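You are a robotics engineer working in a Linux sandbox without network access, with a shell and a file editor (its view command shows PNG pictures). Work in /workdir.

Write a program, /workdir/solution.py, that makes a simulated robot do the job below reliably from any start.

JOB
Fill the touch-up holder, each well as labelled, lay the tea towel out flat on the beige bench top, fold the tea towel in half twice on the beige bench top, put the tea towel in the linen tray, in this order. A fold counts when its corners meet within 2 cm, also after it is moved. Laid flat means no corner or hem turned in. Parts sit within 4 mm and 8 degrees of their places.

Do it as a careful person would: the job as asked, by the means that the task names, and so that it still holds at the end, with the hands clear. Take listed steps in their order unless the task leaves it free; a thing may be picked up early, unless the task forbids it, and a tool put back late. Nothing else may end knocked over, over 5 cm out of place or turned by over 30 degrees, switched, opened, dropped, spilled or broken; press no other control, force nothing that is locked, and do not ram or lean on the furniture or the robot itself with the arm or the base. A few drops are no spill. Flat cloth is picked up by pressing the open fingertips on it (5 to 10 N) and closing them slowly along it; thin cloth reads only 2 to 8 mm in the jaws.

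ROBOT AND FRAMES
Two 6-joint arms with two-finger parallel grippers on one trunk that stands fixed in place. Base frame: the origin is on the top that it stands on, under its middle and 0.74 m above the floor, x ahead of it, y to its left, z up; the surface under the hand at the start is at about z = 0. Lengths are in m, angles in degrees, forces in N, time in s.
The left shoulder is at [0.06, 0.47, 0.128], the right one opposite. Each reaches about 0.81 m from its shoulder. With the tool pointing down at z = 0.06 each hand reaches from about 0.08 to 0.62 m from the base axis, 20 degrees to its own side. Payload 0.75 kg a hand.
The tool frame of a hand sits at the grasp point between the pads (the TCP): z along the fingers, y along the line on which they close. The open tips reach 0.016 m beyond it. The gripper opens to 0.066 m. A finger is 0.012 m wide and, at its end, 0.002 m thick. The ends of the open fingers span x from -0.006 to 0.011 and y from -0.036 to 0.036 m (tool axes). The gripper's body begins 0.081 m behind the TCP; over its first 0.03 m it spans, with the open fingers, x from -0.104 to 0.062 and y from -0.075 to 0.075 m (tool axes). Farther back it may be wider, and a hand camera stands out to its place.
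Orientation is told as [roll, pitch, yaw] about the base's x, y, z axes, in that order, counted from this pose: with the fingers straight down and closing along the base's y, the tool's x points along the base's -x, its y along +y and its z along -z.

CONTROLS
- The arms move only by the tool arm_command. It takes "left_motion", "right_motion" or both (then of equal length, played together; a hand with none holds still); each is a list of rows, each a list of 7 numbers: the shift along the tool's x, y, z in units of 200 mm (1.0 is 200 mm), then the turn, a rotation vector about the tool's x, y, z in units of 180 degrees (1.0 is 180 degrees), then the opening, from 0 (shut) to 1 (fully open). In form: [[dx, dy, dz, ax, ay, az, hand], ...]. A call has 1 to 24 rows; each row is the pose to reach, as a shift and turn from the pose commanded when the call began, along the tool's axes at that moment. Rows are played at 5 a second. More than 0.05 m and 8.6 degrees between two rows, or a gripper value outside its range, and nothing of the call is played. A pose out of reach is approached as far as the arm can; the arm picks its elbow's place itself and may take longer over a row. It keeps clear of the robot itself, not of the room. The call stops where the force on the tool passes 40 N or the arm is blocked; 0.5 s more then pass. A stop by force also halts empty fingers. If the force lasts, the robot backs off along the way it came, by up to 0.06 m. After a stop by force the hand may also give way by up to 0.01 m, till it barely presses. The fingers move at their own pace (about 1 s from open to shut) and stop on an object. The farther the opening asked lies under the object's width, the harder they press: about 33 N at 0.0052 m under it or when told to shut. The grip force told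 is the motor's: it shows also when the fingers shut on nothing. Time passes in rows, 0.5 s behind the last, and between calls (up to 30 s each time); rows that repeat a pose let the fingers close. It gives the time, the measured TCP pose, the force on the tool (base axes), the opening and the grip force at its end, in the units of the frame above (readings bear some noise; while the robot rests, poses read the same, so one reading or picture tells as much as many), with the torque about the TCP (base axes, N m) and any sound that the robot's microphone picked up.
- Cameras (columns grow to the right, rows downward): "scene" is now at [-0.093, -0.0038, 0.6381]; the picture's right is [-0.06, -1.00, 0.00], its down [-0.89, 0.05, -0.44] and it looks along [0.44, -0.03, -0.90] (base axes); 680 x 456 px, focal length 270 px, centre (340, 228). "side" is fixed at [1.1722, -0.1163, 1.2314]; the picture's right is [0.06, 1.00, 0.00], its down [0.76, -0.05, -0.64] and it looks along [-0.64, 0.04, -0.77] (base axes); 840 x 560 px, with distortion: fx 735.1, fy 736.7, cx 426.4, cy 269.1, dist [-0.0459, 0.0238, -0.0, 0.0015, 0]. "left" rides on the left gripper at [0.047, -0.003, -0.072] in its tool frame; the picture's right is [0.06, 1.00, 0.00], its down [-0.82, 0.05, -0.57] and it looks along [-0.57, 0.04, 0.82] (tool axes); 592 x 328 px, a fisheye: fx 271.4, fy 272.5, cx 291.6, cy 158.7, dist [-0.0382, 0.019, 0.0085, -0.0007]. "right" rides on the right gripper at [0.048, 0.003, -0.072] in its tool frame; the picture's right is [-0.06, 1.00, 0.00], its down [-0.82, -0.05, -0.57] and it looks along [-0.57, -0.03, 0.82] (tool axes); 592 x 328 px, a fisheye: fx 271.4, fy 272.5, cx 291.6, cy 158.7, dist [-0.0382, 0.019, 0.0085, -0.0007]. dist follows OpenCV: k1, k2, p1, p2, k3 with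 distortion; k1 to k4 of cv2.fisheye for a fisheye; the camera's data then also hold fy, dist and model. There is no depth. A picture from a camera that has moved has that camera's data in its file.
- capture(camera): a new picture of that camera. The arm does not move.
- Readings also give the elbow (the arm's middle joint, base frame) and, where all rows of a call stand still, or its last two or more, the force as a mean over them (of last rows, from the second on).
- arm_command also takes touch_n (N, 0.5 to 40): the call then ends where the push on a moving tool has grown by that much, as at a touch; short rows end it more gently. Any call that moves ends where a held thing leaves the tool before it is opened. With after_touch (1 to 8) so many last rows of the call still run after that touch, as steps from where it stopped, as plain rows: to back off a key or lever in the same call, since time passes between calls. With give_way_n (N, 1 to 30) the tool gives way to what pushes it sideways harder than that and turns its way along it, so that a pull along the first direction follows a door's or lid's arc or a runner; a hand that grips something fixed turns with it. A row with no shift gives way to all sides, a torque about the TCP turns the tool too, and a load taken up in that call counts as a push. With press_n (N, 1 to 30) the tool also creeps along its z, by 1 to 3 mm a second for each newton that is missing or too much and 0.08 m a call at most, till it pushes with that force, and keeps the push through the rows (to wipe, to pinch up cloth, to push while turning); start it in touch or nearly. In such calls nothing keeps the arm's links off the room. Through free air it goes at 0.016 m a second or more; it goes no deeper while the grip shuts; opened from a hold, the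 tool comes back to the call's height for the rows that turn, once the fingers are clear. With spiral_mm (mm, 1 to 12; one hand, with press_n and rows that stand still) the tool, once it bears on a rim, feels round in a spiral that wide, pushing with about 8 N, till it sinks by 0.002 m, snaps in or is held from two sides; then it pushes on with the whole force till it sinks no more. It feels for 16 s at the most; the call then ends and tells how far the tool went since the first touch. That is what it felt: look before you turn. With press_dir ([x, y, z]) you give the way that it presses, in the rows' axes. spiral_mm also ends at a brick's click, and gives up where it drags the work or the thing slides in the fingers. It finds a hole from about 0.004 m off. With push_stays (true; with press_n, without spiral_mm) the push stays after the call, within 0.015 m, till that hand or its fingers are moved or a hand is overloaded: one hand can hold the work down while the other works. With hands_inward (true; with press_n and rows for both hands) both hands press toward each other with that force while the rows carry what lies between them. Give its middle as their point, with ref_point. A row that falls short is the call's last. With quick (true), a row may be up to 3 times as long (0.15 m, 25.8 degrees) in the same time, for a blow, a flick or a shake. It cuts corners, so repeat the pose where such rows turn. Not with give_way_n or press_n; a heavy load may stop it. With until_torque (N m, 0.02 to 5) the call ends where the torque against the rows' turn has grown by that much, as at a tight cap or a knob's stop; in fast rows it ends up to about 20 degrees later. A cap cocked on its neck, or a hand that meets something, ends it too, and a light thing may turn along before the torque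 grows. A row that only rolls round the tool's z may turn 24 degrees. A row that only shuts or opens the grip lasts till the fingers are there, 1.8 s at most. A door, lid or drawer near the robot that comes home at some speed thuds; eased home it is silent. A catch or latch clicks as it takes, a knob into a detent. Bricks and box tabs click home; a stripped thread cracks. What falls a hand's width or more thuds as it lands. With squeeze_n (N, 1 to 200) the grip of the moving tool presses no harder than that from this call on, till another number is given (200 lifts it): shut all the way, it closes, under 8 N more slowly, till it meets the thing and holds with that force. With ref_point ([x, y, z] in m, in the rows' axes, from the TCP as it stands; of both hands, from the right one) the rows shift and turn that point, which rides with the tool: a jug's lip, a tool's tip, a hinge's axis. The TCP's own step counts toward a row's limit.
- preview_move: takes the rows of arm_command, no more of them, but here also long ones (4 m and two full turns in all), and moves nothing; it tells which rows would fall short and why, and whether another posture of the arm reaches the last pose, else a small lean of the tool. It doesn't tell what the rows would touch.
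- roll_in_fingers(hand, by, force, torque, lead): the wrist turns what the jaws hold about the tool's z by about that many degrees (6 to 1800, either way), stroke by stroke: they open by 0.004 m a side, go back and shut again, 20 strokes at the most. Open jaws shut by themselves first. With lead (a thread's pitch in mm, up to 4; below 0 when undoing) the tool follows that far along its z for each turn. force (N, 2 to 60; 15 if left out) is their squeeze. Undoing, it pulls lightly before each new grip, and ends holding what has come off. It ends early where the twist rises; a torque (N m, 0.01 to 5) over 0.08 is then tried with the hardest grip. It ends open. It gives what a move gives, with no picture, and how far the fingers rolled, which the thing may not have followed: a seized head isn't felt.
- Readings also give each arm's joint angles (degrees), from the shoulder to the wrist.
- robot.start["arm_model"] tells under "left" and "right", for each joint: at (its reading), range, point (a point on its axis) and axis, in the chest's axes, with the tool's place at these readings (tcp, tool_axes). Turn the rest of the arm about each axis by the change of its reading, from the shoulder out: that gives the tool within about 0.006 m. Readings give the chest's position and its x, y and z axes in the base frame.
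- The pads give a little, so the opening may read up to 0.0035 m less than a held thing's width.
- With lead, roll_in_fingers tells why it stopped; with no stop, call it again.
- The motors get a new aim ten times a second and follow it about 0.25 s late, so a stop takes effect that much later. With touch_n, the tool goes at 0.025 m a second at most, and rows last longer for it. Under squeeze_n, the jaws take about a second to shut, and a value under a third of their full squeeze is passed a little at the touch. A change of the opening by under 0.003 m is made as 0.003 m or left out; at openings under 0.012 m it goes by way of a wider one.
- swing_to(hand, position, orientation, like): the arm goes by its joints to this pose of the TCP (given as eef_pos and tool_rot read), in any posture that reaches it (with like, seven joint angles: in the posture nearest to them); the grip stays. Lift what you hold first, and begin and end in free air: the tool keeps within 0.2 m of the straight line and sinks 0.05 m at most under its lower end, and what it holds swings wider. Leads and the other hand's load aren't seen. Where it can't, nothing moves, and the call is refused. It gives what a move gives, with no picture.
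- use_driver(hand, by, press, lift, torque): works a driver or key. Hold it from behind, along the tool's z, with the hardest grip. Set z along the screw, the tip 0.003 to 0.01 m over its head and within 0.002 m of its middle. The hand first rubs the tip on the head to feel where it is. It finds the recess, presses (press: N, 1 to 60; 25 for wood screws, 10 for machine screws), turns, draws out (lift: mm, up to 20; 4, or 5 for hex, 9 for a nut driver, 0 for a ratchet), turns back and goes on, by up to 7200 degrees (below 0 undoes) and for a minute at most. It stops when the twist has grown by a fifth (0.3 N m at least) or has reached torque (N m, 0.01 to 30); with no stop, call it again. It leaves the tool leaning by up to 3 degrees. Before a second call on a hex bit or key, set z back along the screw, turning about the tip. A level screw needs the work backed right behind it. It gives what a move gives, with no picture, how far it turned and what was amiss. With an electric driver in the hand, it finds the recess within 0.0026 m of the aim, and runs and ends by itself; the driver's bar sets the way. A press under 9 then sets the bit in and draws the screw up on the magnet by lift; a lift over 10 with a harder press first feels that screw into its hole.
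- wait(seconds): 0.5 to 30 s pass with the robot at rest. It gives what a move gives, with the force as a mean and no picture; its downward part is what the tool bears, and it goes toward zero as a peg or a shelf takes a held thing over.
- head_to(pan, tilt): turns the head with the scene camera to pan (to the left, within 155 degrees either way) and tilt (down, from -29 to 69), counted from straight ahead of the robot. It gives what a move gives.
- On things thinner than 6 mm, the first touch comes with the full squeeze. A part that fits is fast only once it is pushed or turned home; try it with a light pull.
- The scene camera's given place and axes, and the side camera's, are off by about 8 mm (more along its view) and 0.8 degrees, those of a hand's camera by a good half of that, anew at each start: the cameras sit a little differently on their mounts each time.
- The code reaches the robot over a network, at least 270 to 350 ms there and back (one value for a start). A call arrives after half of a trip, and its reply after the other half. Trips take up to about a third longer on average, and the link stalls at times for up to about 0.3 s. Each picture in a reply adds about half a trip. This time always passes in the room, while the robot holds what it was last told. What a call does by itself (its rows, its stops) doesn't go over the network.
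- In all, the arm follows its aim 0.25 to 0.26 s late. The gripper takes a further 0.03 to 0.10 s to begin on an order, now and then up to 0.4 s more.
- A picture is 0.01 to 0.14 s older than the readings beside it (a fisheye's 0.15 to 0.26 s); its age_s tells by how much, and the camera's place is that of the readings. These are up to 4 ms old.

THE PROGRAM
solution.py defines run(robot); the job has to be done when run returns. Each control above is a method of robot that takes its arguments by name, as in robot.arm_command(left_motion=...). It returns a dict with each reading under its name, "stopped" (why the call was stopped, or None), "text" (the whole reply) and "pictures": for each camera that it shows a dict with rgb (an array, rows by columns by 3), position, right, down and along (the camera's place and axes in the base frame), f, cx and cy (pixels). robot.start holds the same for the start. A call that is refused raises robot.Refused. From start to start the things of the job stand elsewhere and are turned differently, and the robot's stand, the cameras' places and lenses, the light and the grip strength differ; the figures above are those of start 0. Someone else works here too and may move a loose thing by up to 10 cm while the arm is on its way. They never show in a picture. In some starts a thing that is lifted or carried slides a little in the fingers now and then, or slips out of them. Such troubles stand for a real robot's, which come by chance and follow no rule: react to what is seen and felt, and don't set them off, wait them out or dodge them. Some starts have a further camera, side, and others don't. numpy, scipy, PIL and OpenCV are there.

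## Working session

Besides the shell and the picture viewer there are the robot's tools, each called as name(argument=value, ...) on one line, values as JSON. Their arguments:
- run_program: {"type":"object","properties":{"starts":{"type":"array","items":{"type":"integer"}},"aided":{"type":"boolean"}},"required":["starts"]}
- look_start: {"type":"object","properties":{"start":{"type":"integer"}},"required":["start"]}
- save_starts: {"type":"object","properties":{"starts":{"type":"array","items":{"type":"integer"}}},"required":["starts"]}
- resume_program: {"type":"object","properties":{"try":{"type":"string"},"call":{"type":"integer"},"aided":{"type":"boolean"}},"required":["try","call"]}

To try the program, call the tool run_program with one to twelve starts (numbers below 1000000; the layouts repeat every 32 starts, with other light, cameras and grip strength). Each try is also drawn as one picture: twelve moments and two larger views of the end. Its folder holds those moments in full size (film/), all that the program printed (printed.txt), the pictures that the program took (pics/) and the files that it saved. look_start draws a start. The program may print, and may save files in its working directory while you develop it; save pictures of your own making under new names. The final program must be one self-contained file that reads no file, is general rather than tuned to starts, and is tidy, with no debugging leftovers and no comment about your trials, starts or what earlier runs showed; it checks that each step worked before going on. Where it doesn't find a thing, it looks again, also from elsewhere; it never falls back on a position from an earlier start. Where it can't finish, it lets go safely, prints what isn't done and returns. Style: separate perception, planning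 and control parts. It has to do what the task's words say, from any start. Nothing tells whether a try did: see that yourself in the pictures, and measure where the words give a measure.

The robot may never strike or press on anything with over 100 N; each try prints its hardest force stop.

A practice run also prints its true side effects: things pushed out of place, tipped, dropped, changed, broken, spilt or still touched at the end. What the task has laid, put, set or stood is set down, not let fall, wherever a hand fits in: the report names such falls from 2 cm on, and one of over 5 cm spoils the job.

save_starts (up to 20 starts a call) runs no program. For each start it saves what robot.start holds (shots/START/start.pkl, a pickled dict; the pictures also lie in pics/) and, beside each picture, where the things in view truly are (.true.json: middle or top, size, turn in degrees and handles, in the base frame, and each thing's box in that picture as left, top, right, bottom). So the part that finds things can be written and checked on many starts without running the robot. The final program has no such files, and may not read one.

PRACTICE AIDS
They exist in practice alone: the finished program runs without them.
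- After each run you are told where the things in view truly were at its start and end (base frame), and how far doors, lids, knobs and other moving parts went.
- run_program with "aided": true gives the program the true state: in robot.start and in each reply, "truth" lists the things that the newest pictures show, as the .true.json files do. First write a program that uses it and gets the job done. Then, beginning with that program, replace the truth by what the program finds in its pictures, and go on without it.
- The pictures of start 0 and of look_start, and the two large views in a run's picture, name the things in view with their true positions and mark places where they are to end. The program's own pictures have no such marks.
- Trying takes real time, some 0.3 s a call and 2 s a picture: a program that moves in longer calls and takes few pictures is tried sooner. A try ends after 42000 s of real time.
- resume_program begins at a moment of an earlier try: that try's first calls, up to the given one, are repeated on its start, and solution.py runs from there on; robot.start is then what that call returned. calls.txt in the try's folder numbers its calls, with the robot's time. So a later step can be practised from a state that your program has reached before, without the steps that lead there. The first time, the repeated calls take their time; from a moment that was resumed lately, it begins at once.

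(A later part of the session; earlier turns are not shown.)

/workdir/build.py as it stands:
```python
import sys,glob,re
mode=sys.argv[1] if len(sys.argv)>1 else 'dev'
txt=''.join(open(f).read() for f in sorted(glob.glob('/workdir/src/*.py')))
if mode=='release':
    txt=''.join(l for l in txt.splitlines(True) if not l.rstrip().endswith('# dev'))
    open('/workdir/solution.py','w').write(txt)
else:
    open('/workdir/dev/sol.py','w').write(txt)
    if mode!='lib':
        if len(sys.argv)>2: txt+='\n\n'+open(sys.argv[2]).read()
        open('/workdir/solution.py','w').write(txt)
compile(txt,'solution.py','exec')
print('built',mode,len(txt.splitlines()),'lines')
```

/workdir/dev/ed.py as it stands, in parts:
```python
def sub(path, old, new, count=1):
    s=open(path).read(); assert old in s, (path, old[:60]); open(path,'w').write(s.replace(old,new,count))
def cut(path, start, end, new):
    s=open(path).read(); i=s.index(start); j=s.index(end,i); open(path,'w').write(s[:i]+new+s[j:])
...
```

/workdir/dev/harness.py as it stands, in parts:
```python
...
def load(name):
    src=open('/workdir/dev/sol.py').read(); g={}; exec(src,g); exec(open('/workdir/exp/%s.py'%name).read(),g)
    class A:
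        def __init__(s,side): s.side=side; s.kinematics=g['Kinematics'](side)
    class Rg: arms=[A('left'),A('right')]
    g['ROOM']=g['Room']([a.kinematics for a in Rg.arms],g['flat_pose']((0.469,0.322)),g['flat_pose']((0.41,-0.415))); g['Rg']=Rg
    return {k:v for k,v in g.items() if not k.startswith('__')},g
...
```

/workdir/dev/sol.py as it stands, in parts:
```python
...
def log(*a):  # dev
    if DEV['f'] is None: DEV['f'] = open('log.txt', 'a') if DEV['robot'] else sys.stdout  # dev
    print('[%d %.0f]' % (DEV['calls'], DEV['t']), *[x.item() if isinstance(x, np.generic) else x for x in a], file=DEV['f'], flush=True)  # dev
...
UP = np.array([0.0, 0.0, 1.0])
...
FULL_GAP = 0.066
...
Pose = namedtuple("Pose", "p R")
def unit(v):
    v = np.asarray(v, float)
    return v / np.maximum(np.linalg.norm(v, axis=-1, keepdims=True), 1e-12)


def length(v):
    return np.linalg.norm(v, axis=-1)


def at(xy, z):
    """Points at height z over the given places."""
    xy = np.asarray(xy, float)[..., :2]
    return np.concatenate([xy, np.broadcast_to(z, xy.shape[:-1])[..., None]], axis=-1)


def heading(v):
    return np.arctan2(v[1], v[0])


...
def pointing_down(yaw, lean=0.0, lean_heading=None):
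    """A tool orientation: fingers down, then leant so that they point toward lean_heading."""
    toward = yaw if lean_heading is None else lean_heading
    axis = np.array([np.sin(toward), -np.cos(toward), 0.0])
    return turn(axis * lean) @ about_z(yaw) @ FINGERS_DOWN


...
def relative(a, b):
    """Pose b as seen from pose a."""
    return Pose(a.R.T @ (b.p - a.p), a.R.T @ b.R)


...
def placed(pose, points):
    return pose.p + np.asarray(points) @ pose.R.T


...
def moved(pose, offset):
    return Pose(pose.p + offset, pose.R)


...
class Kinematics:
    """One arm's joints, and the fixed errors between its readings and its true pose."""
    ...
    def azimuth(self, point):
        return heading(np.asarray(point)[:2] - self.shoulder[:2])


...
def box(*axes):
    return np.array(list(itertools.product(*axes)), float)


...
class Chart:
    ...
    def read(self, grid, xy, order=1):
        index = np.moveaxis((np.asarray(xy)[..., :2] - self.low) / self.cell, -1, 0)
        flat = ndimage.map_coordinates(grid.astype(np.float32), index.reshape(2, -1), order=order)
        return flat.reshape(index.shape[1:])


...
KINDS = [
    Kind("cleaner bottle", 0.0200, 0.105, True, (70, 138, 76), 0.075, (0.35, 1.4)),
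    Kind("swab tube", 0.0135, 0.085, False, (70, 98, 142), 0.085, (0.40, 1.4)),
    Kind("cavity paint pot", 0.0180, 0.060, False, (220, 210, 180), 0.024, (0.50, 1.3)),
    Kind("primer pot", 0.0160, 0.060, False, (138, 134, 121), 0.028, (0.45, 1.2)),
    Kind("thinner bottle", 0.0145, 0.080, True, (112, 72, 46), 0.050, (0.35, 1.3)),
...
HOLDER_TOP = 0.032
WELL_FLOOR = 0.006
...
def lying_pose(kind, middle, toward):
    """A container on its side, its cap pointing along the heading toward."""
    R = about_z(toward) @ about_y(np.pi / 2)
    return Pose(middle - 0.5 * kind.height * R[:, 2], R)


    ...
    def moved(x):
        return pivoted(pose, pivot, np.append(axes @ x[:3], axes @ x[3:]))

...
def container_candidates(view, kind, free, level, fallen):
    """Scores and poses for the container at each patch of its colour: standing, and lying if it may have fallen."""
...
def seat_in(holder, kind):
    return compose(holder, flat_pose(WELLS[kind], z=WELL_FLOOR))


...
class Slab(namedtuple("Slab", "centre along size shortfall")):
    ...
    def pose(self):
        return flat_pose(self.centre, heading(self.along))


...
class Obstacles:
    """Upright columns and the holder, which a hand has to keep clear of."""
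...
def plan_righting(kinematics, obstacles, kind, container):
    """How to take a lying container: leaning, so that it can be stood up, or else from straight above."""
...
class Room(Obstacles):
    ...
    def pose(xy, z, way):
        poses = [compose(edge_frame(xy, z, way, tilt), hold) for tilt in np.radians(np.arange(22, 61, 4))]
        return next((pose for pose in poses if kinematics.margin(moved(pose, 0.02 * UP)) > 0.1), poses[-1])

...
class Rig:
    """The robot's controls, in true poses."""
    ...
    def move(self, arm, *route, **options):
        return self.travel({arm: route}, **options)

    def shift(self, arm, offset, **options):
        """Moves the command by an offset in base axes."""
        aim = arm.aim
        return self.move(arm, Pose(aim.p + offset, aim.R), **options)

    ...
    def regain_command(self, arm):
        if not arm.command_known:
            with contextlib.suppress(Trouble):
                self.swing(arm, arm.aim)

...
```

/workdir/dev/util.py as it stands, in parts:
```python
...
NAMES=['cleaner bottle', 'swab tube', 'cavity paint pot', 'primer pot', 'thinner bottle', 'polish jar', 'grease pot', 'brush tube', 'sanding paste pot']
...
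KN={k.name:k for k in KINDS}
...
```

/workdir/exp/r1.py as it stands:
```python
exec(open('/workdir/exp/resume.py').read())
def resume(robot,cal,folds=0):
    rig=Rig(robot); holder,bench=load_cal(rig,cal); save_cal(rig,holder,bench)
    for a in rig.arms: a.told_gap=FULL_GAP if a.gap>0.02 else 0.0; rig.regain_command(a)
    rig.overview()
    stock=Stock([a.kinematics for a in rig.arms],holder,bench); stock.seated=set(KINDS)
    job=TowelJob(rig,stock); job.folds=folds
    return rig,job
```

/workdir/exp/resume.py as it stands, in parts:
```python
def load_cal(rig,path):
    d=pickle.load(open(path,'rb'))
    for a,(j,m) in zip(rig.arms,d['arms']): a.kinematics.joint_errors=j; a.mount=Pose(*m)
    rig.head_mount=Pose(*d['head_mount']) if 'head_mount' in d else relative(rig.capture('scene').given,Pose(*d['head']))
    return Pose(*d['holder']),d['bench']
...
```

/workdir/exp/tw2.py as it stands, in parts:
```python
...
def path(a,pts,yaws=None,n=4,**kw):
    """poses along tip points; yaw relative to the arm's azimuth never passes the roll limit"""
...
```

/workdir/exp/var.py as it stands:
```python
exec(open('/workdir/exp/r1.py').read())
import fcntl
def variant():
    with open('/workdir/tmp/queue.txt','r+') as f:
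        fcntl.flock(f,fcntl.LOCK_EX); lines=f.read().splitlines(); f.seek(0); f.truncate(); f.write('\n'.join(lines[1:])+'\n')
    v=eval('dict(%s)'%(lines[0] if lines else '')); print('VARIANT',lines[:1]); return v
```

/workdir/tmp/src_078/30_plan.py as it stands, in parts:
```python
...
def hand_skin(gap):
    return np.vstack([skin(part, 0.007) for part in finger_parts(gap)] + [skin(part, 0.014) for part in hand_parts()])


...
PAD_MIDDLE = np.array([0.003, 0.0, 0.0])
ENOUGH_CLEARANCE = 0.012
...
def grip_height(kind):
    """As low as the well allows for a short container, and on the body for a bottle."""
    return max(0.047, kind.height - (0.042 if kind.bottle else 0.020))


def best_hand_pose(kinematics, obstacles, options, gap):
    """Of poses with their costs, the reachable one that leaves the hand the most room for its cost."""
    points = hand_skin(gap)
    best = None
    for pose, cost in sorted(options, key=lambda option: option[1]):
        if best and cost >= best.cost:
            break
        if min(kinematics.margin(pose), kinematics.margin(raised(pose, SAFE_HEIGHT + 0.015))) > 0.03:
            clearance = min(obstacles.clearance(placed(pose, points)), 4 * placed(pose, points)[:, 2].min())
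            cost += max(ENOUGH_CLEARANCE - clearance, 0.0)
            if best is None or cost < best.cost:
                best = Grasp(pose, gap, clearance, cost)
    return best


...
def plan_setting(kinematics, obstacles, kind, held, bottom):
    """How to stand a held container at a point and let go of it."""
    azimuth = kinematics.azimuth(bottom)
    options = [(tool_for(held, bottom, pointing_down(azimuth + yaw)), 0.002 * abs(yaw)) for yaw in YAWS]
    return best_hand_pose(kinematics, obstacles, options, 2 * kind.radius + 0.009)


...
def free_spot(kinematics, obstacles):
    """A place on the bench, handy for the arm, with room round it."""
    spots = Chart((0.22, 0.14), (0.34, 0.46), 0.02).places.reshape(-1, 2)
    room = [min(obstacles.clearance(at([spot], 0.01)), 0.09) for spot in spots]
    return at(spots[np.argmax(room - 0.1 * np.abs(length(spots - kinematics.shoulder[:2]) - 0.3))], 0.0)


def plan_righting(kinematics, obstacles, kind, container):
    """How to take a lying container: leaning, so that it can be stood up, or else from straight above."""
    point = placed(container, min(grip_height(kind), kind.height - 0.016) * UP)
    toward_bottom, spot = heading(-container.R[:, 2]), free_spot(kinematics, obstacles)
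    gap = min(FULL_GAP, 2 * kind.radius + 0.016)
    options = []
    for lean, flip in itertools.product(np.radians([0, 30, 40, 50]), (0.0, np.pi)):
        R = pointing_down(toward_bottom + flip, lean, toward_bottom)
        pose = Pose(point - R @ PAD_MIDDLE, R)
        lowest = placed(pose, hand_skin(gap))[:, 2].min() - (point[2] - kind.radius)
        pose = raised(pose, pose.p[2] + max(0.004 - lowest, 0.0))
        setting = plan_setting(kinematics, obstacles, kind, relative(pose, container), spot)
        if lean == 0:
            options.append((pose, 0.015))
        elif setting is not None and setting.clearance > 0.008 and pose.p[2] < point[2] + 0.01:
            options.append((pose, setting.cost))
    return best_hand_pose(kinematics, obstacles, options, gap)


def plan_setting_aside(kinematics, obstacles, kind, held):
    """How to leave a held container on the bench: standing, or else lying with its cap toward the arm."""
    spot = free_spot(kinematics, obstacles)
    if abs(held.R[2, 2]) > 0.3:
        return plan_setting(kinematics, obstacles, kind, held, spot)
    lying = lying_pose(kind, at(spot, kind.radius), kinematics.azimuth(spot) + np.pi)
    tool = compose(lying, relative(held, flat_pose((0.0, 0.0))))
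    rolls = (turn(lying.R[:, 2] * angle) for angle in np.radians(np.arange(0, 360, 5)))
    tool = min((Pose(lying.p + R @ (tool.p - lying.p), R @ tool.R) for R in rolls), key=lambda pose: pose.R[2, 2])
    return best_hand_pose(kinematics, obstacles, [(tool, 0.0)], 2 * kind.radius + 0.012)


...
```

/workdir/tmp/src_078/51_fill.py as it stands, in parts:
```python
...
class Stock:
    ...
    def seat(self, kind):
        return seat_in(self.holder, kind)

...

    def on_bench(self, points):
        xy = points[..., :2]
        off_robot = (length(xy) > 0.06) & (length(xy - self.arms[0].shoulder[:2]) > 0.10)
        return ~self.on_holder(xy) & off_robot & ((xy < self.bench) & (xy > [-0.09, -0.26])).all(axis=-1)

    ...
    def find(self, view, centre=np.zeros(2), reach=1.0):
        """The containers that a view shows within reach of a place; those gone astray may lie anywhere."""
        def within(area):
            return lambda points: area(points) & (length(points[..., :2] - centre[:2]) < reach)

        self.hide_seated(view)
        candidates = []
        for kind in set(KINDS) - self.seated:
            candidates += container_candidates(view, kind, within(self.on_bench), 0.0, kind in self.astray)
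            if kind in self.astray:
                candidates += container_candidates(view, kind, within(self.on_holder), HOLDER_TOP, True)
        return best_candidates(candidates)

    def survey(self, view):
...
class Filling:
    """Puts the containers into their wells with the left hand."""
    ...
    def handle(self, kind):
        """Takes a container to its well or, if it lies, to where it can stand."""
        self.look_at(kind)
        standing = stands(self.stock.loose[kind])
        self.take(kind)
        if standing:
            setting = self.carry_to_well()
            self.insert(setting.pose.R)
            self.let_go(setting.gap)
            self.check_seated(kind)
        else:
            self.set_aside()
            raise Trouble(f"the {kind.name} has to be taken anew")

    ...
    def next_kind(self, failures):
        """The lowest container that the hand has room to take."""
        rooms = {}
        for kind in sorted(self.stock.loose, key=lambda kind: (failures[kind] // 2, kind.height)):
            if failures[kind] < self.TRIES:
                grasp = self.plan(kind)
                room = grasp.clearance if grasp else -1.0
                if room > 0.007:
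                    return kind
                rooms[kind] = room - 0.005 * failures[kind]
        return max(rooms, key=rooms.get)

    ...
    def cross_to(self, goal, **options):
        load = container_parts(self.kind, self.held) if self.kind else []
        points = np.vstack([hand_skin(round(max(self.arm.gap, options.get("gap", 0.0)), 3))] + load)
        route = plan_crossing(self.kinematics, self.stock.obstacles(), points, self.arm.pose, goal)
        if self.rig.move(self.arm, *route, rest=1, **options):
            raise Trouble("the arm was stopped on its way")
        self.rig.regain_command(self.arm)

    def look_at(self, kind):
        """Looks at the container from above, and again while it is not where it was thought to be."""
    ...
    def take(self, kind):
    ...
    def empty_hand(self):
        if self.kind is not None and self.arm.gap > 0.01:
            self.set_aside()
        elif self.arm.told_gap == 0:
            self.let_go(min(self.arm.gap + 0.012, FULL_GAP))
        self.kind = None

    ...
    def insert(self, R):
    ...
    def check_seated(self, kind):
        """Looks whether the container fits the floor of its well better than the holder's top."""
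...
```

```bash
cd /workdir; cat exp/f2.py; cat dev/ed.py; cat src/50_setup.py; ls exp
```

```text
exec(open('/workdir/exp/var.py').read())
def run(robot):
    global SECOND_FOLD
    v=variant(); DEV['lenient']=True; DEV.update(v)
    rig,job=resume(robot,'/workdir/runs/073_start3/d0043_cal.pkl',1)
    base=SECOND_FOLD=SECOND_FOLD._replace(**v.get('fold',{}))
    if v.get('undo'): SECOND_FOLD=base._replace(least_gaps=(0.02,0.02))
    for i in range(7):
        try:
            cloth=job.watch.survey()
            if job.folds==2: job.folding.inspect_packet(cloth.slab(),0); break
            if job.folds==0: break
            job.step(cloth); job.hands.park(*rig.arms)
        except Trouble as t:
            log('TROUBLE',t); side_shot(rig,'trouble'); job.withdraw(); SECOND_FOLD=base
def sub(path, old, new, count=1):
    s=open(path).read(); assert old in s, (path, old[:60]); open(path,'w').write(s.replace(old,new,count))
def cut(path, start, end, new):
    s=open(path).read(); i=s.index(start); j=s.index(end,i); open(path,'w').write(s[:i]+new+s[j:])
SEE,PLAN,CTL,CLOTH,JOB=['/workdir/src/'+n for n in ('23_see_towel.py','31_plan_towel.py','40_control.py','41_control_cloth.py','52_towel.py')]


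# ======================================================================================
# The job: getting the cameras and the arms to agree
# ======================================================================================

HEAD_TILT_DEGREES = 62.0


def park(rig, *arms):
    """Raises the hands and takes them to the sides, out of the head camera's way."""
    def route(arm):
        start = raised(arm.aim, max(arm.aim.p[2], SAFE_HEIGHT + 0.01))
        return [start] + arc(arm.kinematics, start, parking_pose(arm.kinematics))

    rig.travel({arm: route(arm) for arm in arms})
    for arm in arms:
        rig.regain_command(arm)


def measure_mount(rig, arm):
    view = rig.capture(arm.side)
    arm.mount = find_camera_mount(view, relative(arm.read, view.given), arm.gap)
    return arm.mount is not None


def calibrate(rig, holder):
    """Learns the errors of both arms from pictures of the holder; returns the holder's pose."""
    sightings = []
    for arm in rig.arms:
        poses = calibration_poses(arm.kinematics, at(holder.p, HOLDER_TOP), 7)
        for y in (0.2, 0.3, 0.1):
            rig.move(arm, Pose(np.array([0.28, -y * arm.kinematics.mirror, SAFE_HEIGHT]), pointing_down(0.0)),
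                     gap=FULL_GAP)
            if measure_mount(rig, arm):
                break
        else:
            raise Trouble(f"the {arm.side} camera does not show the fingertips")
        mount = arm.mount
        for pose in poses:
            rig.move(arm, pose, rest=1)
            view = rig.look(arm)
            yaws = heading(holder.R[:, 0]) + np.radians(np.arange(-9, 10, 3))
            rough, score = search_holder(view, holder.p, 0.08, yaws, 0.003)
            log('sighting', arm.side, arm.pose.p, (rough.p - holder.p) * 1000, score)  # dev
            camera = camera_against_holder(view, rough, [0.01] * 3 + [0.05] * 3, (7, 5, 3, 2, 1.5))
            show_edges('cal', view)  # dev
            if camera is not None:
                sightings.append(Sighting(arm.kinematics, arm.read, arm.joints, mount, camera))
                holder, solved = solve_calibration(sightings, holder)
                for each in rig.arms:
                    if each.kinematics in solved:
                        each.kinematics.joint_errors, each.mount = solved[each.kinematics]
        log(arm.side, 'joint errors', np.degrees(arm.kinematics.joint_errors), 'mount', arm.mount.p, 'holder', holder.p, np.degrees(heading(holder.R[:, 0])))  # dev
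        park(rig, arm)
    return holder


def line_up_head(rig, view, seen, holder):
    """Corrects the head camera's pose so that it sees the holder where the hands found it."""
    camera = camera_against_holder(view, seen, [0.004, 0.004, 0.012] + [0.012] * 3, (2, 1.5, 1))
    if camera is not None:
        view.pose = compose(holder, camera)
        rig.head_mount = relative(view.given, view.pose)


def find_holder(rig):
    """A picture of the head camera that shows the holder, and the holder's pose in it."""
    for pan in (0.0, 12.0, -8.0):
        rig.call("head_to", pan=pan, tilt=HEAD_TILT_DEGREES)
        view = rig.overview()
        holder = holder_in_overview(view)
        if holder is not None:
            return view, holder
    raise Trouble("the holder was not found")


def set_up(rig):
    """Calibrates on the holder, anew if that is moved meanwhile; returns its pose and the bench's edges."""
    for arm in rig.arms:
        rig.regain_command(arm)
    park(rig, *rig.arms)
    _, before = find_holder(rig)
    for _ in range(3):
        holder = calibrate(rig, before)
        view, after = find_holder(rig)
        if length(after.p - before.p) < 0.004 and length(turn_between(after.R, before.R)) < 0.03:
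            line_up_head(rig, view, after, holder)
            return holder, find_bench(view)
        before = after
    raise Trouble("the holder does not stay in its place")
cap.py
common.py
e1.py
e10.py
e11.py
e12.py
e13.py
e14.py
e15.py
e16.py
e17.py
e18.py
e19.py
e2.py
e20.py
e21.py
e22.py
e23.py
e24.py
e25.py
e26.py
e27.py
e28.py
e29.py
e3.py
e30.py
e31.py
e32.py
e33.py
e34.py
e35.py
e36.py
e37.py
e38.py
e4.py
e5.py
e6.py
e7.py
e8.py
e9.py
f2.py
f3.py
g1.py
h1.py
pv.py
r1.py
r2.py
resume.py
tw.py
tw2.py
tw3.py
tw4.py
tw5.py
tw6.py
tw7.py
tw8.py
tw9.py
var.py
```

```bash
cd /workdir; cat src/20_see_base.py; sed -n 40,153p src/21_see_holder.py
```

```text
# ======================================================================================
# Perception: colours, edges and the robot's own body
# ======================================================================================

BENCH_COLOUR = np.array([170.0, 150.0, 112.0], np.float32)
POST_RADIUS = 0.03
FOOT_RADIUS = 0.115


def ring(radius, z, count=16):
    return at(radius * direction(np.arange(count) * 2 * np.pi / count), z)


def box(*axes):
    return np.array(list(itertools.product(*axes)), float)


def finger_parts(gap):
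    """Convex parts of the two fingers, as points in the tool frame."""
    sections = [(0.016, -0.003, 0.010, 0.003), (-0.025, -0.016, 0.017, 0.021),
                (-0.045, -0.021, 0.024, 0.040), (-0.081, -0.026, 0.028, 0.044)]
    parts = []
    for side in (-1, 1):
        cuts = [box((x0, x1), (side * gap / 2, side * (gap / 2 + thick)), (z,)) for z, x0, x1, thick in sections]
        parts += [np.vstack(pair) for pair in zip(cuts, cuts[1:])]
    return parts


def hand_parts():
    """Convex parts of the hand behind the fingers: its body, its camera and the wrist."""
    return [box((-0.104, 0.062), (-0.03, 0.03), (-0.081, -0.135)),
            box((-0.035, 0.035), (-0.078, 0.078), (-0.081, -0.135)),
            box((0.030, 0.070), (-0.022, 0.022), (-0.062, -0.10)),
            box((-0.04, 0.04), (-0.04, 0.04), (-0.135, -0.23))]


def arm_parts(kinematics, joints, gap):
    """Convex parts of an arm from its shoulder outward, in the base frame."""
    elbow, wrist, tool = kinematics.links(joints)
    ball = np.vstack([ring(1.0, 0.0, 8), ring(0.7, 0.7, 8), ring(0.7, -0.7, 8), [UP, -UP]])
    links = [np.vstack([kinematics.shoulder + 0.05 * ball, elbow + 0.055 * ball]),
             np.vstack([elbow + 0.05 * ball, wrist + 0.045 * ball])]
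    return links + [placed(tool, part) for part in hand_parts() + finger_parts(gap)]


def foot_parts(kinematics):
    foot = at(kinematics.shoulder, 0.0)
    return [foot + ring(FOOT_RADIUS, 0.01), foot + np.vstack([ring(0.075, 0.0), ring(0.07, 0.16)])]


def block(view, parts, margin=2):
    """Marks these convex bodies, grown by a margin in pixels, as hiding what lies behind."""
    mask = np.zeros_like(view.blocked)
    for part in parts:
        mask |= view.outline_of(part)
    view.blocked |= cv2.dilate(mask, np.ones((2 * margin + 1,) * 2, np.uint8))


def bench_colour_in(view):
    """The bench top's colour in this picture, or None where too little of it shows."""
    rows, cols = np.mgrid[:view.rgb.shape[0]:4, :view.rgb.shape[1]:4]
    spot = view.on_level(np.stack([cols, rows], -1), 0.0)
    colour = view.rgb[rows, cols].astype(np.float32)
    r, g, b = np.moveaxis(colour, -1, 0)
    on_bench = (spot[..., 0] > -0.03) & (spot[..., 0] < 0.55) & (np.abs(spot[..., 1] + 0.05) < 0.55)
    beige = (g > 0.8 * r) & (g < 1.02 * r) & (b > 0.5 * r) & (b < 0.9 * g) & (r > 70)
    good = on_bench & beige & (view.blocked[rows, cols] == 0)
    if good.sum() < 150:
        return None
    lit = colour[good][r[good] >= np.percentile(r[good], 30)]
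    return np.median(lit, axis=0)


def balance(view, bench):
    """Gives the view its colours as they would be if the bench had its standard colour."""
    view.colour = cv2.GaussianBlur(view.rgb.astype(np.float32), (0, 0), 0.6) * (BENCH_COLOUR / bench)


def chromaticity(colour):
    colour = np.asarray(colour, np.float32) + 4.0
    return colour / colour.sum(axis=-1, keepdims=True)


def likeness(colours, colour, hue_tolerance, darkest=0.55, brightest=1.35):
    """From 0 to 1, how well pixels fit a colour under more or less light."""
    hue = length(chromaticity(colours) - chromaticity(colour)) / hue_tolerance
    light = np.log((colours.sum(axis=-1) + 1) / np.sum(colour))
    off = (light - np.clip(light, np.log(darkest), np.log(brightest))) / 0.12
    return np.exp(-0.5 * (hue ** 2 + off ** 2) ** 2).astype(np.float32)


class Chart:
    """A grid on a level plane, onto which pictures are drawn as seen from straight above."""

    def __init__(self, low, high, cell):
        self.low, self.cell = np.asarray(low, float)[:2], cell
        self.shape = tuple(np.round((np.asarray(high)[:2] - self.low) / cell).astype(int) + 1)
        self.places = self.low + cell * np.stack(np.indices(self.shape), axis=-1)

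    @classmethod
    def around(cls, centre, reach, cell):
        reach = cell * np.ceil(reach / cell)
        return cls(np.asarray(centre)[:2] - reach, np.asarray(centre)[:2] + reach, cell)

    def draw(self, view, image, z):
        """The image on this grid at height z, and where the view sees the grid."""
        uv = view.project(at(self.places, z))
        return view.sample(image, uv), view.sees(uv)

    def read(self, grid, xy, order=1):
        index = np.moveaxis((np.asarray(xy)[..., :2] - self.low) / self.cell, -1, 0)
        flat = ndimage.map_coordinates(grid.astype(np.float32), index.reshape(2, -1), order=order)
        return flat.reshape(index.shape[1:])


def blue_tint(colours):
    """How blue pixels are, and how far that blue tends from cyan (0) to violet (1)."""
    r, g, b = np.moveaxis(chromaticity(colours), -1, 0)
    return b - r, (b - g) / np.maximum(b - r, 0.02)


def largest_patch(mask):
    labels, count = ndimage.label(mask)
    if count == 0:
        return np.zeros(mask.shape, bool)
    return labels == np.bincount(labels[labels > 0]).argmax()


def find_bench(view):
    """The bench top's far edge (x) and its left edge (y), from the head camera."""
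    def edge(low, high, axis):
        chart = Chart(low, high, 0.004)
        steps = []
        for slant in np.radians(np.arange(-3, 3.1, 0.5)):
            middle = chart.places.mean(axis=(0, 1))
            uv = view.project(at(middle + (chart.places - middle) @ about_z(slant)[:2, :2], 0.0))
            colours, seen = np.moveaxis(view.sample(view.colour, uv), axis, 0), np.moveaxis(view.sees(uv), axis, 0)
            beige = likeness(colours[:-4], BENCH_COLOUR, 0.03, 0.55, 1.6) * seen[:-4] * seen[4:]
            step = np.minimum(length(colours[4:] - colours[:-4]), 18.0)
            steps.append((step * beige).mean(axis=1))
        steps = ndimage.uniform_filter1d(np.max(steps, axis=0), 3)
        peaks = (steps == ndimage.maximum_filter1d(steps, 9)) & (steps > 0.75 * steps.max())
        return low[axis] + chart.cell * (peaks.argmax() + 2)

    far = edge((0.40, -0.55), (0.80, 0.55), 0)
    return np.array([far, edge((far - 0.35, 0.48), (far - 0.02, 0.85), 1)])


def find_edges(view, image, uv, normals, reach):
    """Along each normal, the place within reach (pixels) where the image rises most, and that rise."""
    steps = np.linspace(-1, 1, 33) * (np.broadcast_to(reach, len(uv))[:, None] + 1.5)
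    lines = uv[:, None] + steps[..., None] * normals[:, None]
    across = left_of(normals)[:, None]

    def strip(shift):
        return sum(view.sample(image, lines + shift * normals[:, None] + k * across) for k in (-1, 0, 1)) / 3

    rise = strip(1.0) - strip(-1.0)
    if rise.ndim == 3:
        rise = length(rise)
    best = rise[:, 1:-1].argmax(axis=1) + 1
    rows = np.arange(len(uv))
    before, peak, after = rise[rows, best - 1], rise[rows, best], rise[rows, best + 1]
    fraction = np.clip(0.5 * (before - after) / np.minimum(before - 2 * peak + after, -1e-6), -1, 1)
    found = lines[rows, best] + (fraction * (steps[:, 1] - steps[:, 0]))[:, None] * normals
    usable = view.sees(found - 2 * normals) & view.sees(found + 2 * normals) & (peak >= np.maximum(before, after))
    return found, np.where(usable, peak, 0.0)


def fit_edges(view, image, model, spread, reaches, least_rise):
    """Fits a model's edges to a picture.

    model(x) gives pixel positions and the unit normals along which the image rises; spread is how far
    each parameter is expected to be from zero. Returns x and, for each edge point, whether it fits.
    """
    spread = np.asarray(spread, float)
    x = np.zeros(len(spread))
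    for reach in reaches:
        uv, normals = model(x)
        found, rise = find_edges(view, image, uv, normals, reach)
        weight = np.clip(rise / least_rise - 1, 0, 1)
        slopes = np.stack([((model(x + 0.01 * step)[0] - uv) * normals).sum(1) / 0.01
                           for step in np.diag(spread)], axis=1)
        miss = ((found - uv) * normals).sum(1)
        move, scale = np.zeros(len(x)), max(0.5, 0.3 * reach)
        for _ in range(8):
            w = 0.3 * weight / (scale ** 2 + (miss - slopes @ move) ** 2)
            move = np.linalg.solve(slopes.T @ (slopes * w[:, None]) + np.eye(len(x)),
                                   slopes.T @ (w * miss) - x / spread)
        x = x + move * spread
    return x, (weight > 0) & (np.abs(miss - slopes @ move) < 1.2)


def fingertip_edges(gap):
    """Points on the fingertips' outlines in the tool frame, and for each a point just further on."""
    points, onward = [], []
    for side in (-1, 1):
        def corner(x, thick, z):
            return np.array([x, side * (gap / 2 + thick), z])
        for a, b, count in ((corner(0.009, 0, 0.016), corner(-0.001, 0, 0.016), 6),
                            (corner(0.015, 0.0147, -0.015), corner(0.009, 0.0009, 0.016), 14),
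                            (corner(-0.001, 0, 0.016), corner(-0.0147, 0.0034, -0.025), 14)):
            line = a + np.linspace(0.15, 0.85, count)[:, None] * (b - a)
            points.append(line)
            onward.append(line - side * 0.001 * unit(b - a))
    return np.vstack(points), np.vstack(onward)


def find_camera_mount(view, given_mount, gap):
    """A hand camera's true pose in the tool frame, from where the open fingertips show; None if they do not."""
    points, onward = fingertip_edges(gap)
    shade = np.log(cv2.GaussianBlur(view.rgb.astype(np.float32).mean(axis=2), (0, 0), 0.8) + 10)

    def edges(error):
        mount = nudged(given_mount, error)
        uv, ahead = (view.pixels((p - mount.p) @ mount.R) for p in (points, onward))
        return uv, -left_of(unit(ahead - uv))

    shifts = box(*[np.arange(-0.014, 0.0141, 0.001)] * 3)
    uv = view.pixels((points - given_mount.p - shifts[:, None]) @ given_mount.R)
    normals = edges(np.zeros(6))[1]
    rise = view.sample(shade, uv + 3 * normals) - view.sample(shade, uv - 3 * normals)
    rough = np.append(shifts[np.clip(rise, -0.5, 0.5).mean(axis=1).argmax()], np.zeros(3))
    light = np.exp(shade)
    fine, fits = fit_edges(view, light, lambda x: edges(rough + x), [0.004] * 3 + [0.003] * 3, (4, 3, 2), 6.0)
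    return nudged(given_mount, rough + fine) if fits.mean() > 0.6 else None
        look[(np.abs(xy - LABELS[kind]) < LABEL_HALF).all(-1)] = 0.75 * np.array(kind.colour) + 30
    return look.astype(np.float32)


def holder_features(colours):
    light = colours.mean(axis=-1)
    r, g, b = np.moveaxis(colours / (light[..., None] + 60), -1, 0)
    return np.stack([np.tanh((light - 90) / 25), 0.8 * np.tanh((light - 38) / 14),
                     2.5 * (r - g), 2.5 * (b - g)], axis=-1).astype(np.float32)


def search_holder(view, centre, reach, yaws, cell):
    """The holder's rough pose within reach of a place, and how well the picture bears it out."""
    stamp = Chart.around((0, 0), 0.145, cell)
    chart = Chart.around(centre, reach + 0.145, cell)
    colours, seen = chart.draw(view, view.colour, HOLDER_TOP)
    features, seen = holder_features(colours), seen.astype(np.float32)
    best = (-np.inf, None)
    for yaw in yaws:
        local = stamp.places @ about_z(yaw)[:2, :2]
        inside = (np.abs(local) < HOLDER_HALF + 0.022).all(-1)
        look = holder_features(cv2.GaussianBlur(holder_look(local), (0, 0), 0.5))
        mean = look[inside].mean(axis=0)
        weights = (look - mean) * inside[..., None]
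        agreement = cv2.matchTemplate((features - mean) * seen[..., None], weights, cv2.TM_CCORR)
        possible = cv2.matchTemplate(seen, (weights ** 2).sum(axis=-1), cv2.TM_CCORR)
        score = agreement / (possible + 0.15 * (weights ** 2).sum())
        index = np.unravel_index(score.argmax(), score.shape)
        if score[index] > best[0]:
            best = (score[index], flat_pose(chart.low + cell * np.array(index) - stamp.low, yaw))
    return best[1], best[0]


def holder_edges(eye):
    """Edge points on the holder's top, with the directions in which it gets brighter there."""
    points, brighter = [], []
    for kind in KINDS:
        rim = direction(np.arange(24) * np.pi / 12)
        points.append(WELLS[kind] + rim * (kind.radius + WELL_PLAY))
        brighter.append(rim)
    frames = [(LABELS[kind], LABEL_HALF, -1.0, (8, 2)) for kind in KINDS] + [(np.zeros(2), HOLDER_HALF, 1.0, (24, 24))]
    for centre, half, sign, counts in frames:
        for axis, side in itertools.product((0, 1), (-1, 1)):
            if sign > 0 and side * eye[axis] > half[axis] - 0.005:
                continue
            out = side * np.eye(2)[axis]
            along = np.linspace(-0.85, 0.85, counts[axis] + 2)[1:-1, None] * half * np.eye(2)[1 - axis]
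            points.append(centre + out * half + along)
            brighter.append(np.tile(sign * out, (len(along), 1)))
    return at(np.vstack(points), HOLDER_TOP), at(np.vstack(brighter), 0.0)


def camera_against_holder(view, holder, spread, reaches, share=0.7):
    """The camera's pose in the holder's frame from the holder's edges, or None if too few of them fit.

    spread says how far the view's pose may be off: three shifts and three turns about the holder.
    """
    camera = relative(holder, view.pose)
    points, brighter = holder_edges(camera.p)
    along = np.cross(UP, brighter)
    shown = view.sees(view.project(placed(holder, points)))
    pivot = points[shown].mean(axis=0) if shown.any() else HOLDER_TOP * UP

    def edges(error):
        pose = pivoted(camera, pivot, error)
        uv, ahead, out = (view.pixels((p - pose.p) @ pose.R)
                          for p in (points, points + 0.001 * along, points + 0.001 * brighter))
        normals = left_of(unit(ahead - uv))
        return uv, normals * np.sign((normals * (out - uv)).sum(1))[:, None]

    error, fits = fit_edges(view, np.sqrt(view.colour.max(axis=2)), edges, spread, reaches, 0.35)
    hold = np.linalg.eigvalsh(brighter[fits, :2].T @ brighter[fits, :2])[0]
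    log('  holder fit', (error[:3] * 1000).round(1), np.degrees(error[3:]).round(2), 'fits', fits.sum(), 'of', shown.sum(), 'hold %.1f' % hold)  # dev
    DEV['edges'] = (edges(error)[0], fits)  # dev
    return pivoted(camera, pivot, error) if hold > 5 and fits.sum() > share * shown.sum() else None


def holder_seen_from(view, camera):
    """The holder's pose on the bench, given the view's camera in the holder's frame."""
    R = view.pose.R @ camera.R.T
    top = view.pose.p + R @ (HOLDER_TOP * UP - camera.p)
    return flat_pose(view.on_level(view.project(top), HOLDER_TOP), heading(R[:, 0]))


Sighting = namedtuple("Sighting", "kinematics read joints mount camera")
JOINT_SPREAD = np.radians([1.0, 1.0, 1.0, 2.5, 1.5, 1.5])
MOUNT_SPREAD = np.array([0.0006] * 3 + [0.007] * 3)


def solve_calibration(sightings, holder):
    """The holder's pose, and each arm's joint errors and camera mount, that best explain the sightings."""
    mounts = {sighting.kinematics: sighting.mount for sighting in sightings}
    top = HOLDER_TOP * UP

    def unpack(x):
        pose = flat_pose(holder.p[:2] + 0.1 * x[:2], heading(holder.R[:, 0]) + 0.3 * x[2])
        return pose, {kinematics: (own[:6] * JOINT_SPREAD, pivoted(mount, FINGERTIP, own[6:] * MOUNT_SPREAD))
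                      for (kinematics, mount), own in zip(mounts.items(), x[3:].reshape(-1, 12))}

    def misses(x):
        pose, arms = unpack(x)
        parts = [x]
        for kinematics, read, joints, _, seen in sightings:
            errors, mount = arms[kinematics]
            camera = relative(pose, compose(kinematics.shifted(read, joints, errors), mount))
            coarse = (length(seen.p) / 0.25) ** 2
            miss = np.append(((top - camera.p) @ camera.R - (top - seen.p) @ seen.R) / [0.0005, 0.0005, 0.001],
                             turn_between(camera.R, seen.R) / 0.004) / coarse
            parts.append(miss / (1 + (miss / 3) ** 2) ** 0.25)
        return np.concatenate(parts)

    x = least_squares(misses, np.zeros(3 + 12 * len(mounts))).x
    log('  calibration', len(sightings), 'rms', np.sqrt((misses(x)[len(x):].reshape(-1, 6) ** 2).mean(1)).round(1))  # dev
    return unpack(x)
```

```bash
cd /workdir; cat exp/var.py; cat exp/resume.py | head -40; python3 build.py lib; cat > dev/t80.py <<'E'
from util import *
cal=pickle.load(open('/workdir/runs/082_start41/d0041_cal.pkl','rb'))
holder=Pose(*cal['holder'])
arms=[Kinematics('left'),Kinematics('right')]
k=KN['cavity paint pot']
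print(holder.p)
def test(seated):
    obs=Obstacles(arms,holder,{KN[n]:seat_in(holder,KN[n]) for n in seated})
    c=lying_pose(k,np.array([0.421,0.321,0.05]),np.radians(-46))
    t=time.time(); g=plan_righting(arms[0],obs,k,c)
    print(len(seated),g and (g.clearance,g.cost,g.gap,np.degrees(np.arccos(-g.pose.R[2,2])),relative(c,g.pose).p),time.time()-t)
test(['polish jar','grease pot','sanding paste pot'])
test([n for n in NAMES if n!='cavity paint pot'])
E
cd dev; python3 t80.py
```

```text
exec(open('/workdir/exp/r1.py').read())
import fcntl
def variant():
    with open('/workdir/tmp/queue.txt','r+') as f:
        fcntl.flock(f,fcntl.LOCK_EX); lines=f.read().splitlines(); f.seek(0); f.truncate(); f.write('\n'.join(lines[1:])+'\n')
    v=eval('dict(%s)'%(lines[0] if lines else '')); print('VARIANT',lines[:1]); return v
def load_cal(rig,path):
    d=pickle.load(open(path,'rb'))
    for a,(j,m) in zip(rig.arms,d['arms']): a.kinematics.joint_errors=j; a.mount=Pose(*m)
    rig.head_mount=Pose(*d['head_mount']) if 'head_mount' in d else relative(rig.capture('scene').given,Pose(*d['head']))
    return Pose(*d['holder']),d['bench']
def save_cal(rig,holder,bench):
    dump('cal', dict(arms=[(a.kinematics.joint_errors, tuple(a.mount)) for a in rig.arms], head_mount=tuple(rig.head_mount), holder=tuple(holder), bench=bench))
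built lib 3079 lines
[0.4807 0.2702 0.    ]
3 (-0.00872454768276458, 0.022120811084360044, 0.052, 29.999999999999993, array([-0.0014,  0.    ,  0.0466])) 0.06962394714355469
8 (-0.011830445266496977, 0.02522670866809244, 0.052, 29.999999999999993, array([-0.0014,  0.    ,  0.0466])) 0.09436583518981934
```

```bash
cd /workdir; cat exp/r1.py; python3 - <<'E'
import sys; sys.path.insert(0,'dev')
from ed import *
P='/workdir/src/30_plan.py'
sub(P,"cost += max(ENOUGH_CLEARANCE - clearance, 0.0)\n","cost += max(ENOUGH_CLEARANCE - clearance, 0.0) + 3 * max(-clearance, 0.0)\n")
cut(P,'    point = placed(container, min(grip_height(kind), kind.height - 0.016) * UP)\n','def plan_setting_aside','''    toward_bottom, spot = heading(-container.R[:, 2]), free_spot(kinematics, obstacles)
    gap = min(FULL_GAP, 2 * kind.radius + 0.013)

    def grasp_at(height, lean, flip):
        point, R = placed(container, height * UP), pointing_down(toward_bottom + flip, lean, toward_bottom)
        pose = Pose(point - R @ PAD_MIDDLE, R)
        lowest = placed(pose, hand_skin(gap))[:, 2].min() - (point[2] - kind.radius)
        return moved(pose, max(0.004 - lowest, 0.0) * UP)

    options = [(grasp_at(share * kind.height, 0.0, flip), 0.015 + 0.01 * abs(share - 0.5))
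               for share, flip in box(np.arange(0.2, 0.75, 0.1), (0.0, np.pi))]
    for lean, flip in box(np.radians([30, 40, 50]), (0.0, np.pi)):
        pose = grasp_at(min(grip_height(kind), kind.height - 0.016), lean, flip)
        setting = plan_setting(kinematics, obstacles, kind, relative(pose, container), spot)
        if setting is not None and setting.clearance > 0.008 and pose.p[2] < container.p[2] + 0.01:
            options.append((pose, setting.cost))
    return best_hand_pose(kinematics, obstacles, options, gap)


''')
F='/workdir/src/51_fill.py'
sub(F,'''        """The lowest container that the hand has room to take."""
        rooms = {}
        for kind in sorted(self.stock.loose, key=lambda kind: (failures[kind] // 2, kind.height)):
''','''        """A container that has fallen onto the holder, or else the lowest that the hand has room to take."""
        rooms, loose = {}, self.stock.loose
        for kind in sorted(loose, key=lambda kind: (failures[kind] // 2, loose[kind].p[2] < HOLDER_TOP, kind.height)):
''')
sub(F,"                if room > 0.007:\n","                if room > (0.007 if loose[kind].p[2] < HOLDER_TOP else -0.003):\n")
E
python3 build.py lib; cd dev; python3 t80.py
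```

```text
exec(open('/workdir/exp/resume.py').read())
def resume(robot,cal,folds=0):
    rig=Rig(robot); holder,bench=load_cal(rig,cal); save_cal(rig,holder,bench)
    for a in rig.arms: a.told_gap=FULL_GAP if a.gap>0.02 else 0.0; rig.regain_command(a)
    rig.overview()
    stock=Stock([a.kinematics for a in rig.arms],holder,bench); stock.seated=set(KINDS)
    job=TowelJob(rig,stock); job.folds=folds
    return rig,job
built lib 3081 lines
[0.4807 0.2702 0.    ]
3 (0.012000000000000004, 0.016999999999999998, 0.048999999999999995, 0.0, array([-0.002, -0.   ,  0.015])) 0.04978156089782715
8 (0.011455514585857586, 0.017544485414142413, 0.048999999999999995, 0.0, array([-0.002, -0.   ,  0.015])) 0.069976806640625
```

```bash
cd /workdir; python3 - <<'E'
import sys; sys.path.insert(0,'dev')
from ed import *
F='/workdir/src/51_fill.py'
sub(F,'''                candidates += container_candidates(view, kind, within(self.on_holder), HOLDER_TOP, True)
''','''                candidates += container_candidates(view, kind, within(self.on_holder), HOLDER_TOP, True)
                candidates += container_candidates(view, kind, within(self.near_free_well), WELL_FLOOR, False)
''')
sub(F,'''    def on_bench(self, points):
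''','''    def near_free_well(self, points):
        wells = np.array([self.seat(kind).p[:2] for kind in KINDS if kind not in self.seated])
        return length(points[..., None, :2] - wells).min(axis=-1) < 0.02

    def in_own_well(self, kind):
        return length(self.loose[kind].p - self.seat(kind).p) < 0.006

    def on_bench(self, points):
''')
sub(F,'''        self.look_at(kind)
        standing = stands''','''        self.look_at(kind)
        if self.stock.in_own_well(kind):
            del self.stock.loose[kind]
            return self.check_seated(kind)
        standing = stands''')
E
cat > exp/fr.py <<'E'
exec(open('/workdir/exp/resume.py').read())
def run(robot):
    rig=Rig(robot); holder,bench=load_cal(rig,'/workdir/runs/082_start41/d0041_cal.pkl')
    for a in rig.arms: a.told_gap=FULL_GAP if a.gap>0.02 else 0.0; rig.regain_command(a)
    f=Filling(rig,holder,bench); KN={k.name:k for k in KINDS}
    f.stock.seated={KN[n] for n in ('polish jar','grease pot','sanding paste pot')}
    f.stock.astray.add(KN['cavity paint pot'])
    f.empty_hand()
    arm=rig.left
    for name,xy,way,z in (('cleaner bottle',(0.0968,0.0737),(0.8,0.3),0.085),('brush tube',(0.2645,0.2055),(0.2,1.0),0.07)):
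        way=at(unit(way),0); p=at(xy,z+0.008); R=pointing_down(arm.kinematics.azimuth(p))
        f.cross_to(Pose(at(p-0.05*way,0.18),R),gap=0.0)
        rig.move(arm,Pose(p-0.05*way+0.008*UP,R),speed=0.1); rig.move(arm,Pose(p+0.035*way+0.008*UP,R),speed=0.08); rig.shift(arm,0.1*UP)
    arm.told_gap=FULL_GAP
    try: f.run(); log('FILLED')
    except Trouble as t: log('END TROUBLE',t)
    except Exception:
        import traceback; log('CRASH',traceback.format_exc())
E
python3 build.py dev exp/fr.py
```

```text
built dev 3112 lines
```

resume_program(try="082_start41", call=118, aided=true)

```text
start 41: the program ran to its end; ended at 620 s after 250 calls; force stops 0; side effects: none; picture: runs/083_start41/film.png
truly, at the start (base frame, m): cleaner bottle middle [0.091, 0.073, 0.053], turned 141.0 degrees; swab tube middle [0.074, 0.334, 0.043], turned 128.0 degrees; cavity paint pot middle [0.425, 0.112, 0.03], turned -153.0 degrees; primer pot middle [0.296, -0.014, 0.03], turned -115.0 degrees; thinner bottle middle [0.224, 0.413, 0.04], turned 46.0 degrees; polish jar middle [0.047, 0.162, 0.028], turned 143.0 degrees; grease pot middle [0.152, 0.224, 0.028], turned 68.0 degrees; brush tube middle [0.258, 0.205, 0.043], turned 160.0 degrees; sanding paste pot middle [0.225, 0.356, 0.028], turned 80.0 degrees; tea towel middle [0.454, -0.046, 0.021], its own corners [[0.408, -0.074, 0.001], [0.323, -0.093, 0.008], [0.502, 0.012, 0.001], [0.548, -0.118, 0.001]], 24% lying open; beige bench top top [0.26, -0.07, 0.0], turned 90.0 degrees; tray top [0.41, -0.465, 0.004], turned 90.0 degrees; touch-up holder middle [0.475, 0.27, 0.016], turned 90.0 degrees
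truly, at the end (base frame, m): cleaner bottle middle [0.41, 0.21, 0.059], turned 163.0 degrees; swab tube middle [0.409, 0.271, 0.049], turned 180.0 degrees; cavity paint pot middle [0.409, 0.33, 0.036], turned 13.0 degrees; primer pot middle [0.471, 0.209, 0.036], turned -34.0 degrees; thinner bottle middle [0.469, 0.27, 0.046], turned 18.0 degrees; polish jar middle [0.47, 0.33, 0.034], turned -145.0 degrees; grease pot middle [0.531, 0.211, 0.034], turned 107.0 degrees; brush tube middle [0.531, 0.271, 0.049], turned 25.0 degrees; sanding paste pot middle [0.531, 0.33, 0.034], turned 107.0 degrees; tea towel middle [0.454, -0.046, 0.021], its own corners [[0.408, -0.074, 0.001], [0.323, -0.093, 0.008], [0.502, 0.012, 0.001], [0.548, -0.118, 0.001]], 24% lying open; beige bench top top [0.26, -0.07, 0.0], turned 90.0 degrees; tray top [0.41, -0.465, 0.004], turned 90.0 degrees; linen tray middle [0.41, -0.465, 0.015], turned 90.0 degrees; steel parts dish middle [0.12, 0.76, 0.191], turned 90.0 degrees; touch-up holder middle [0.475, 0.27, 0.016], turned 90.0 degrees
```

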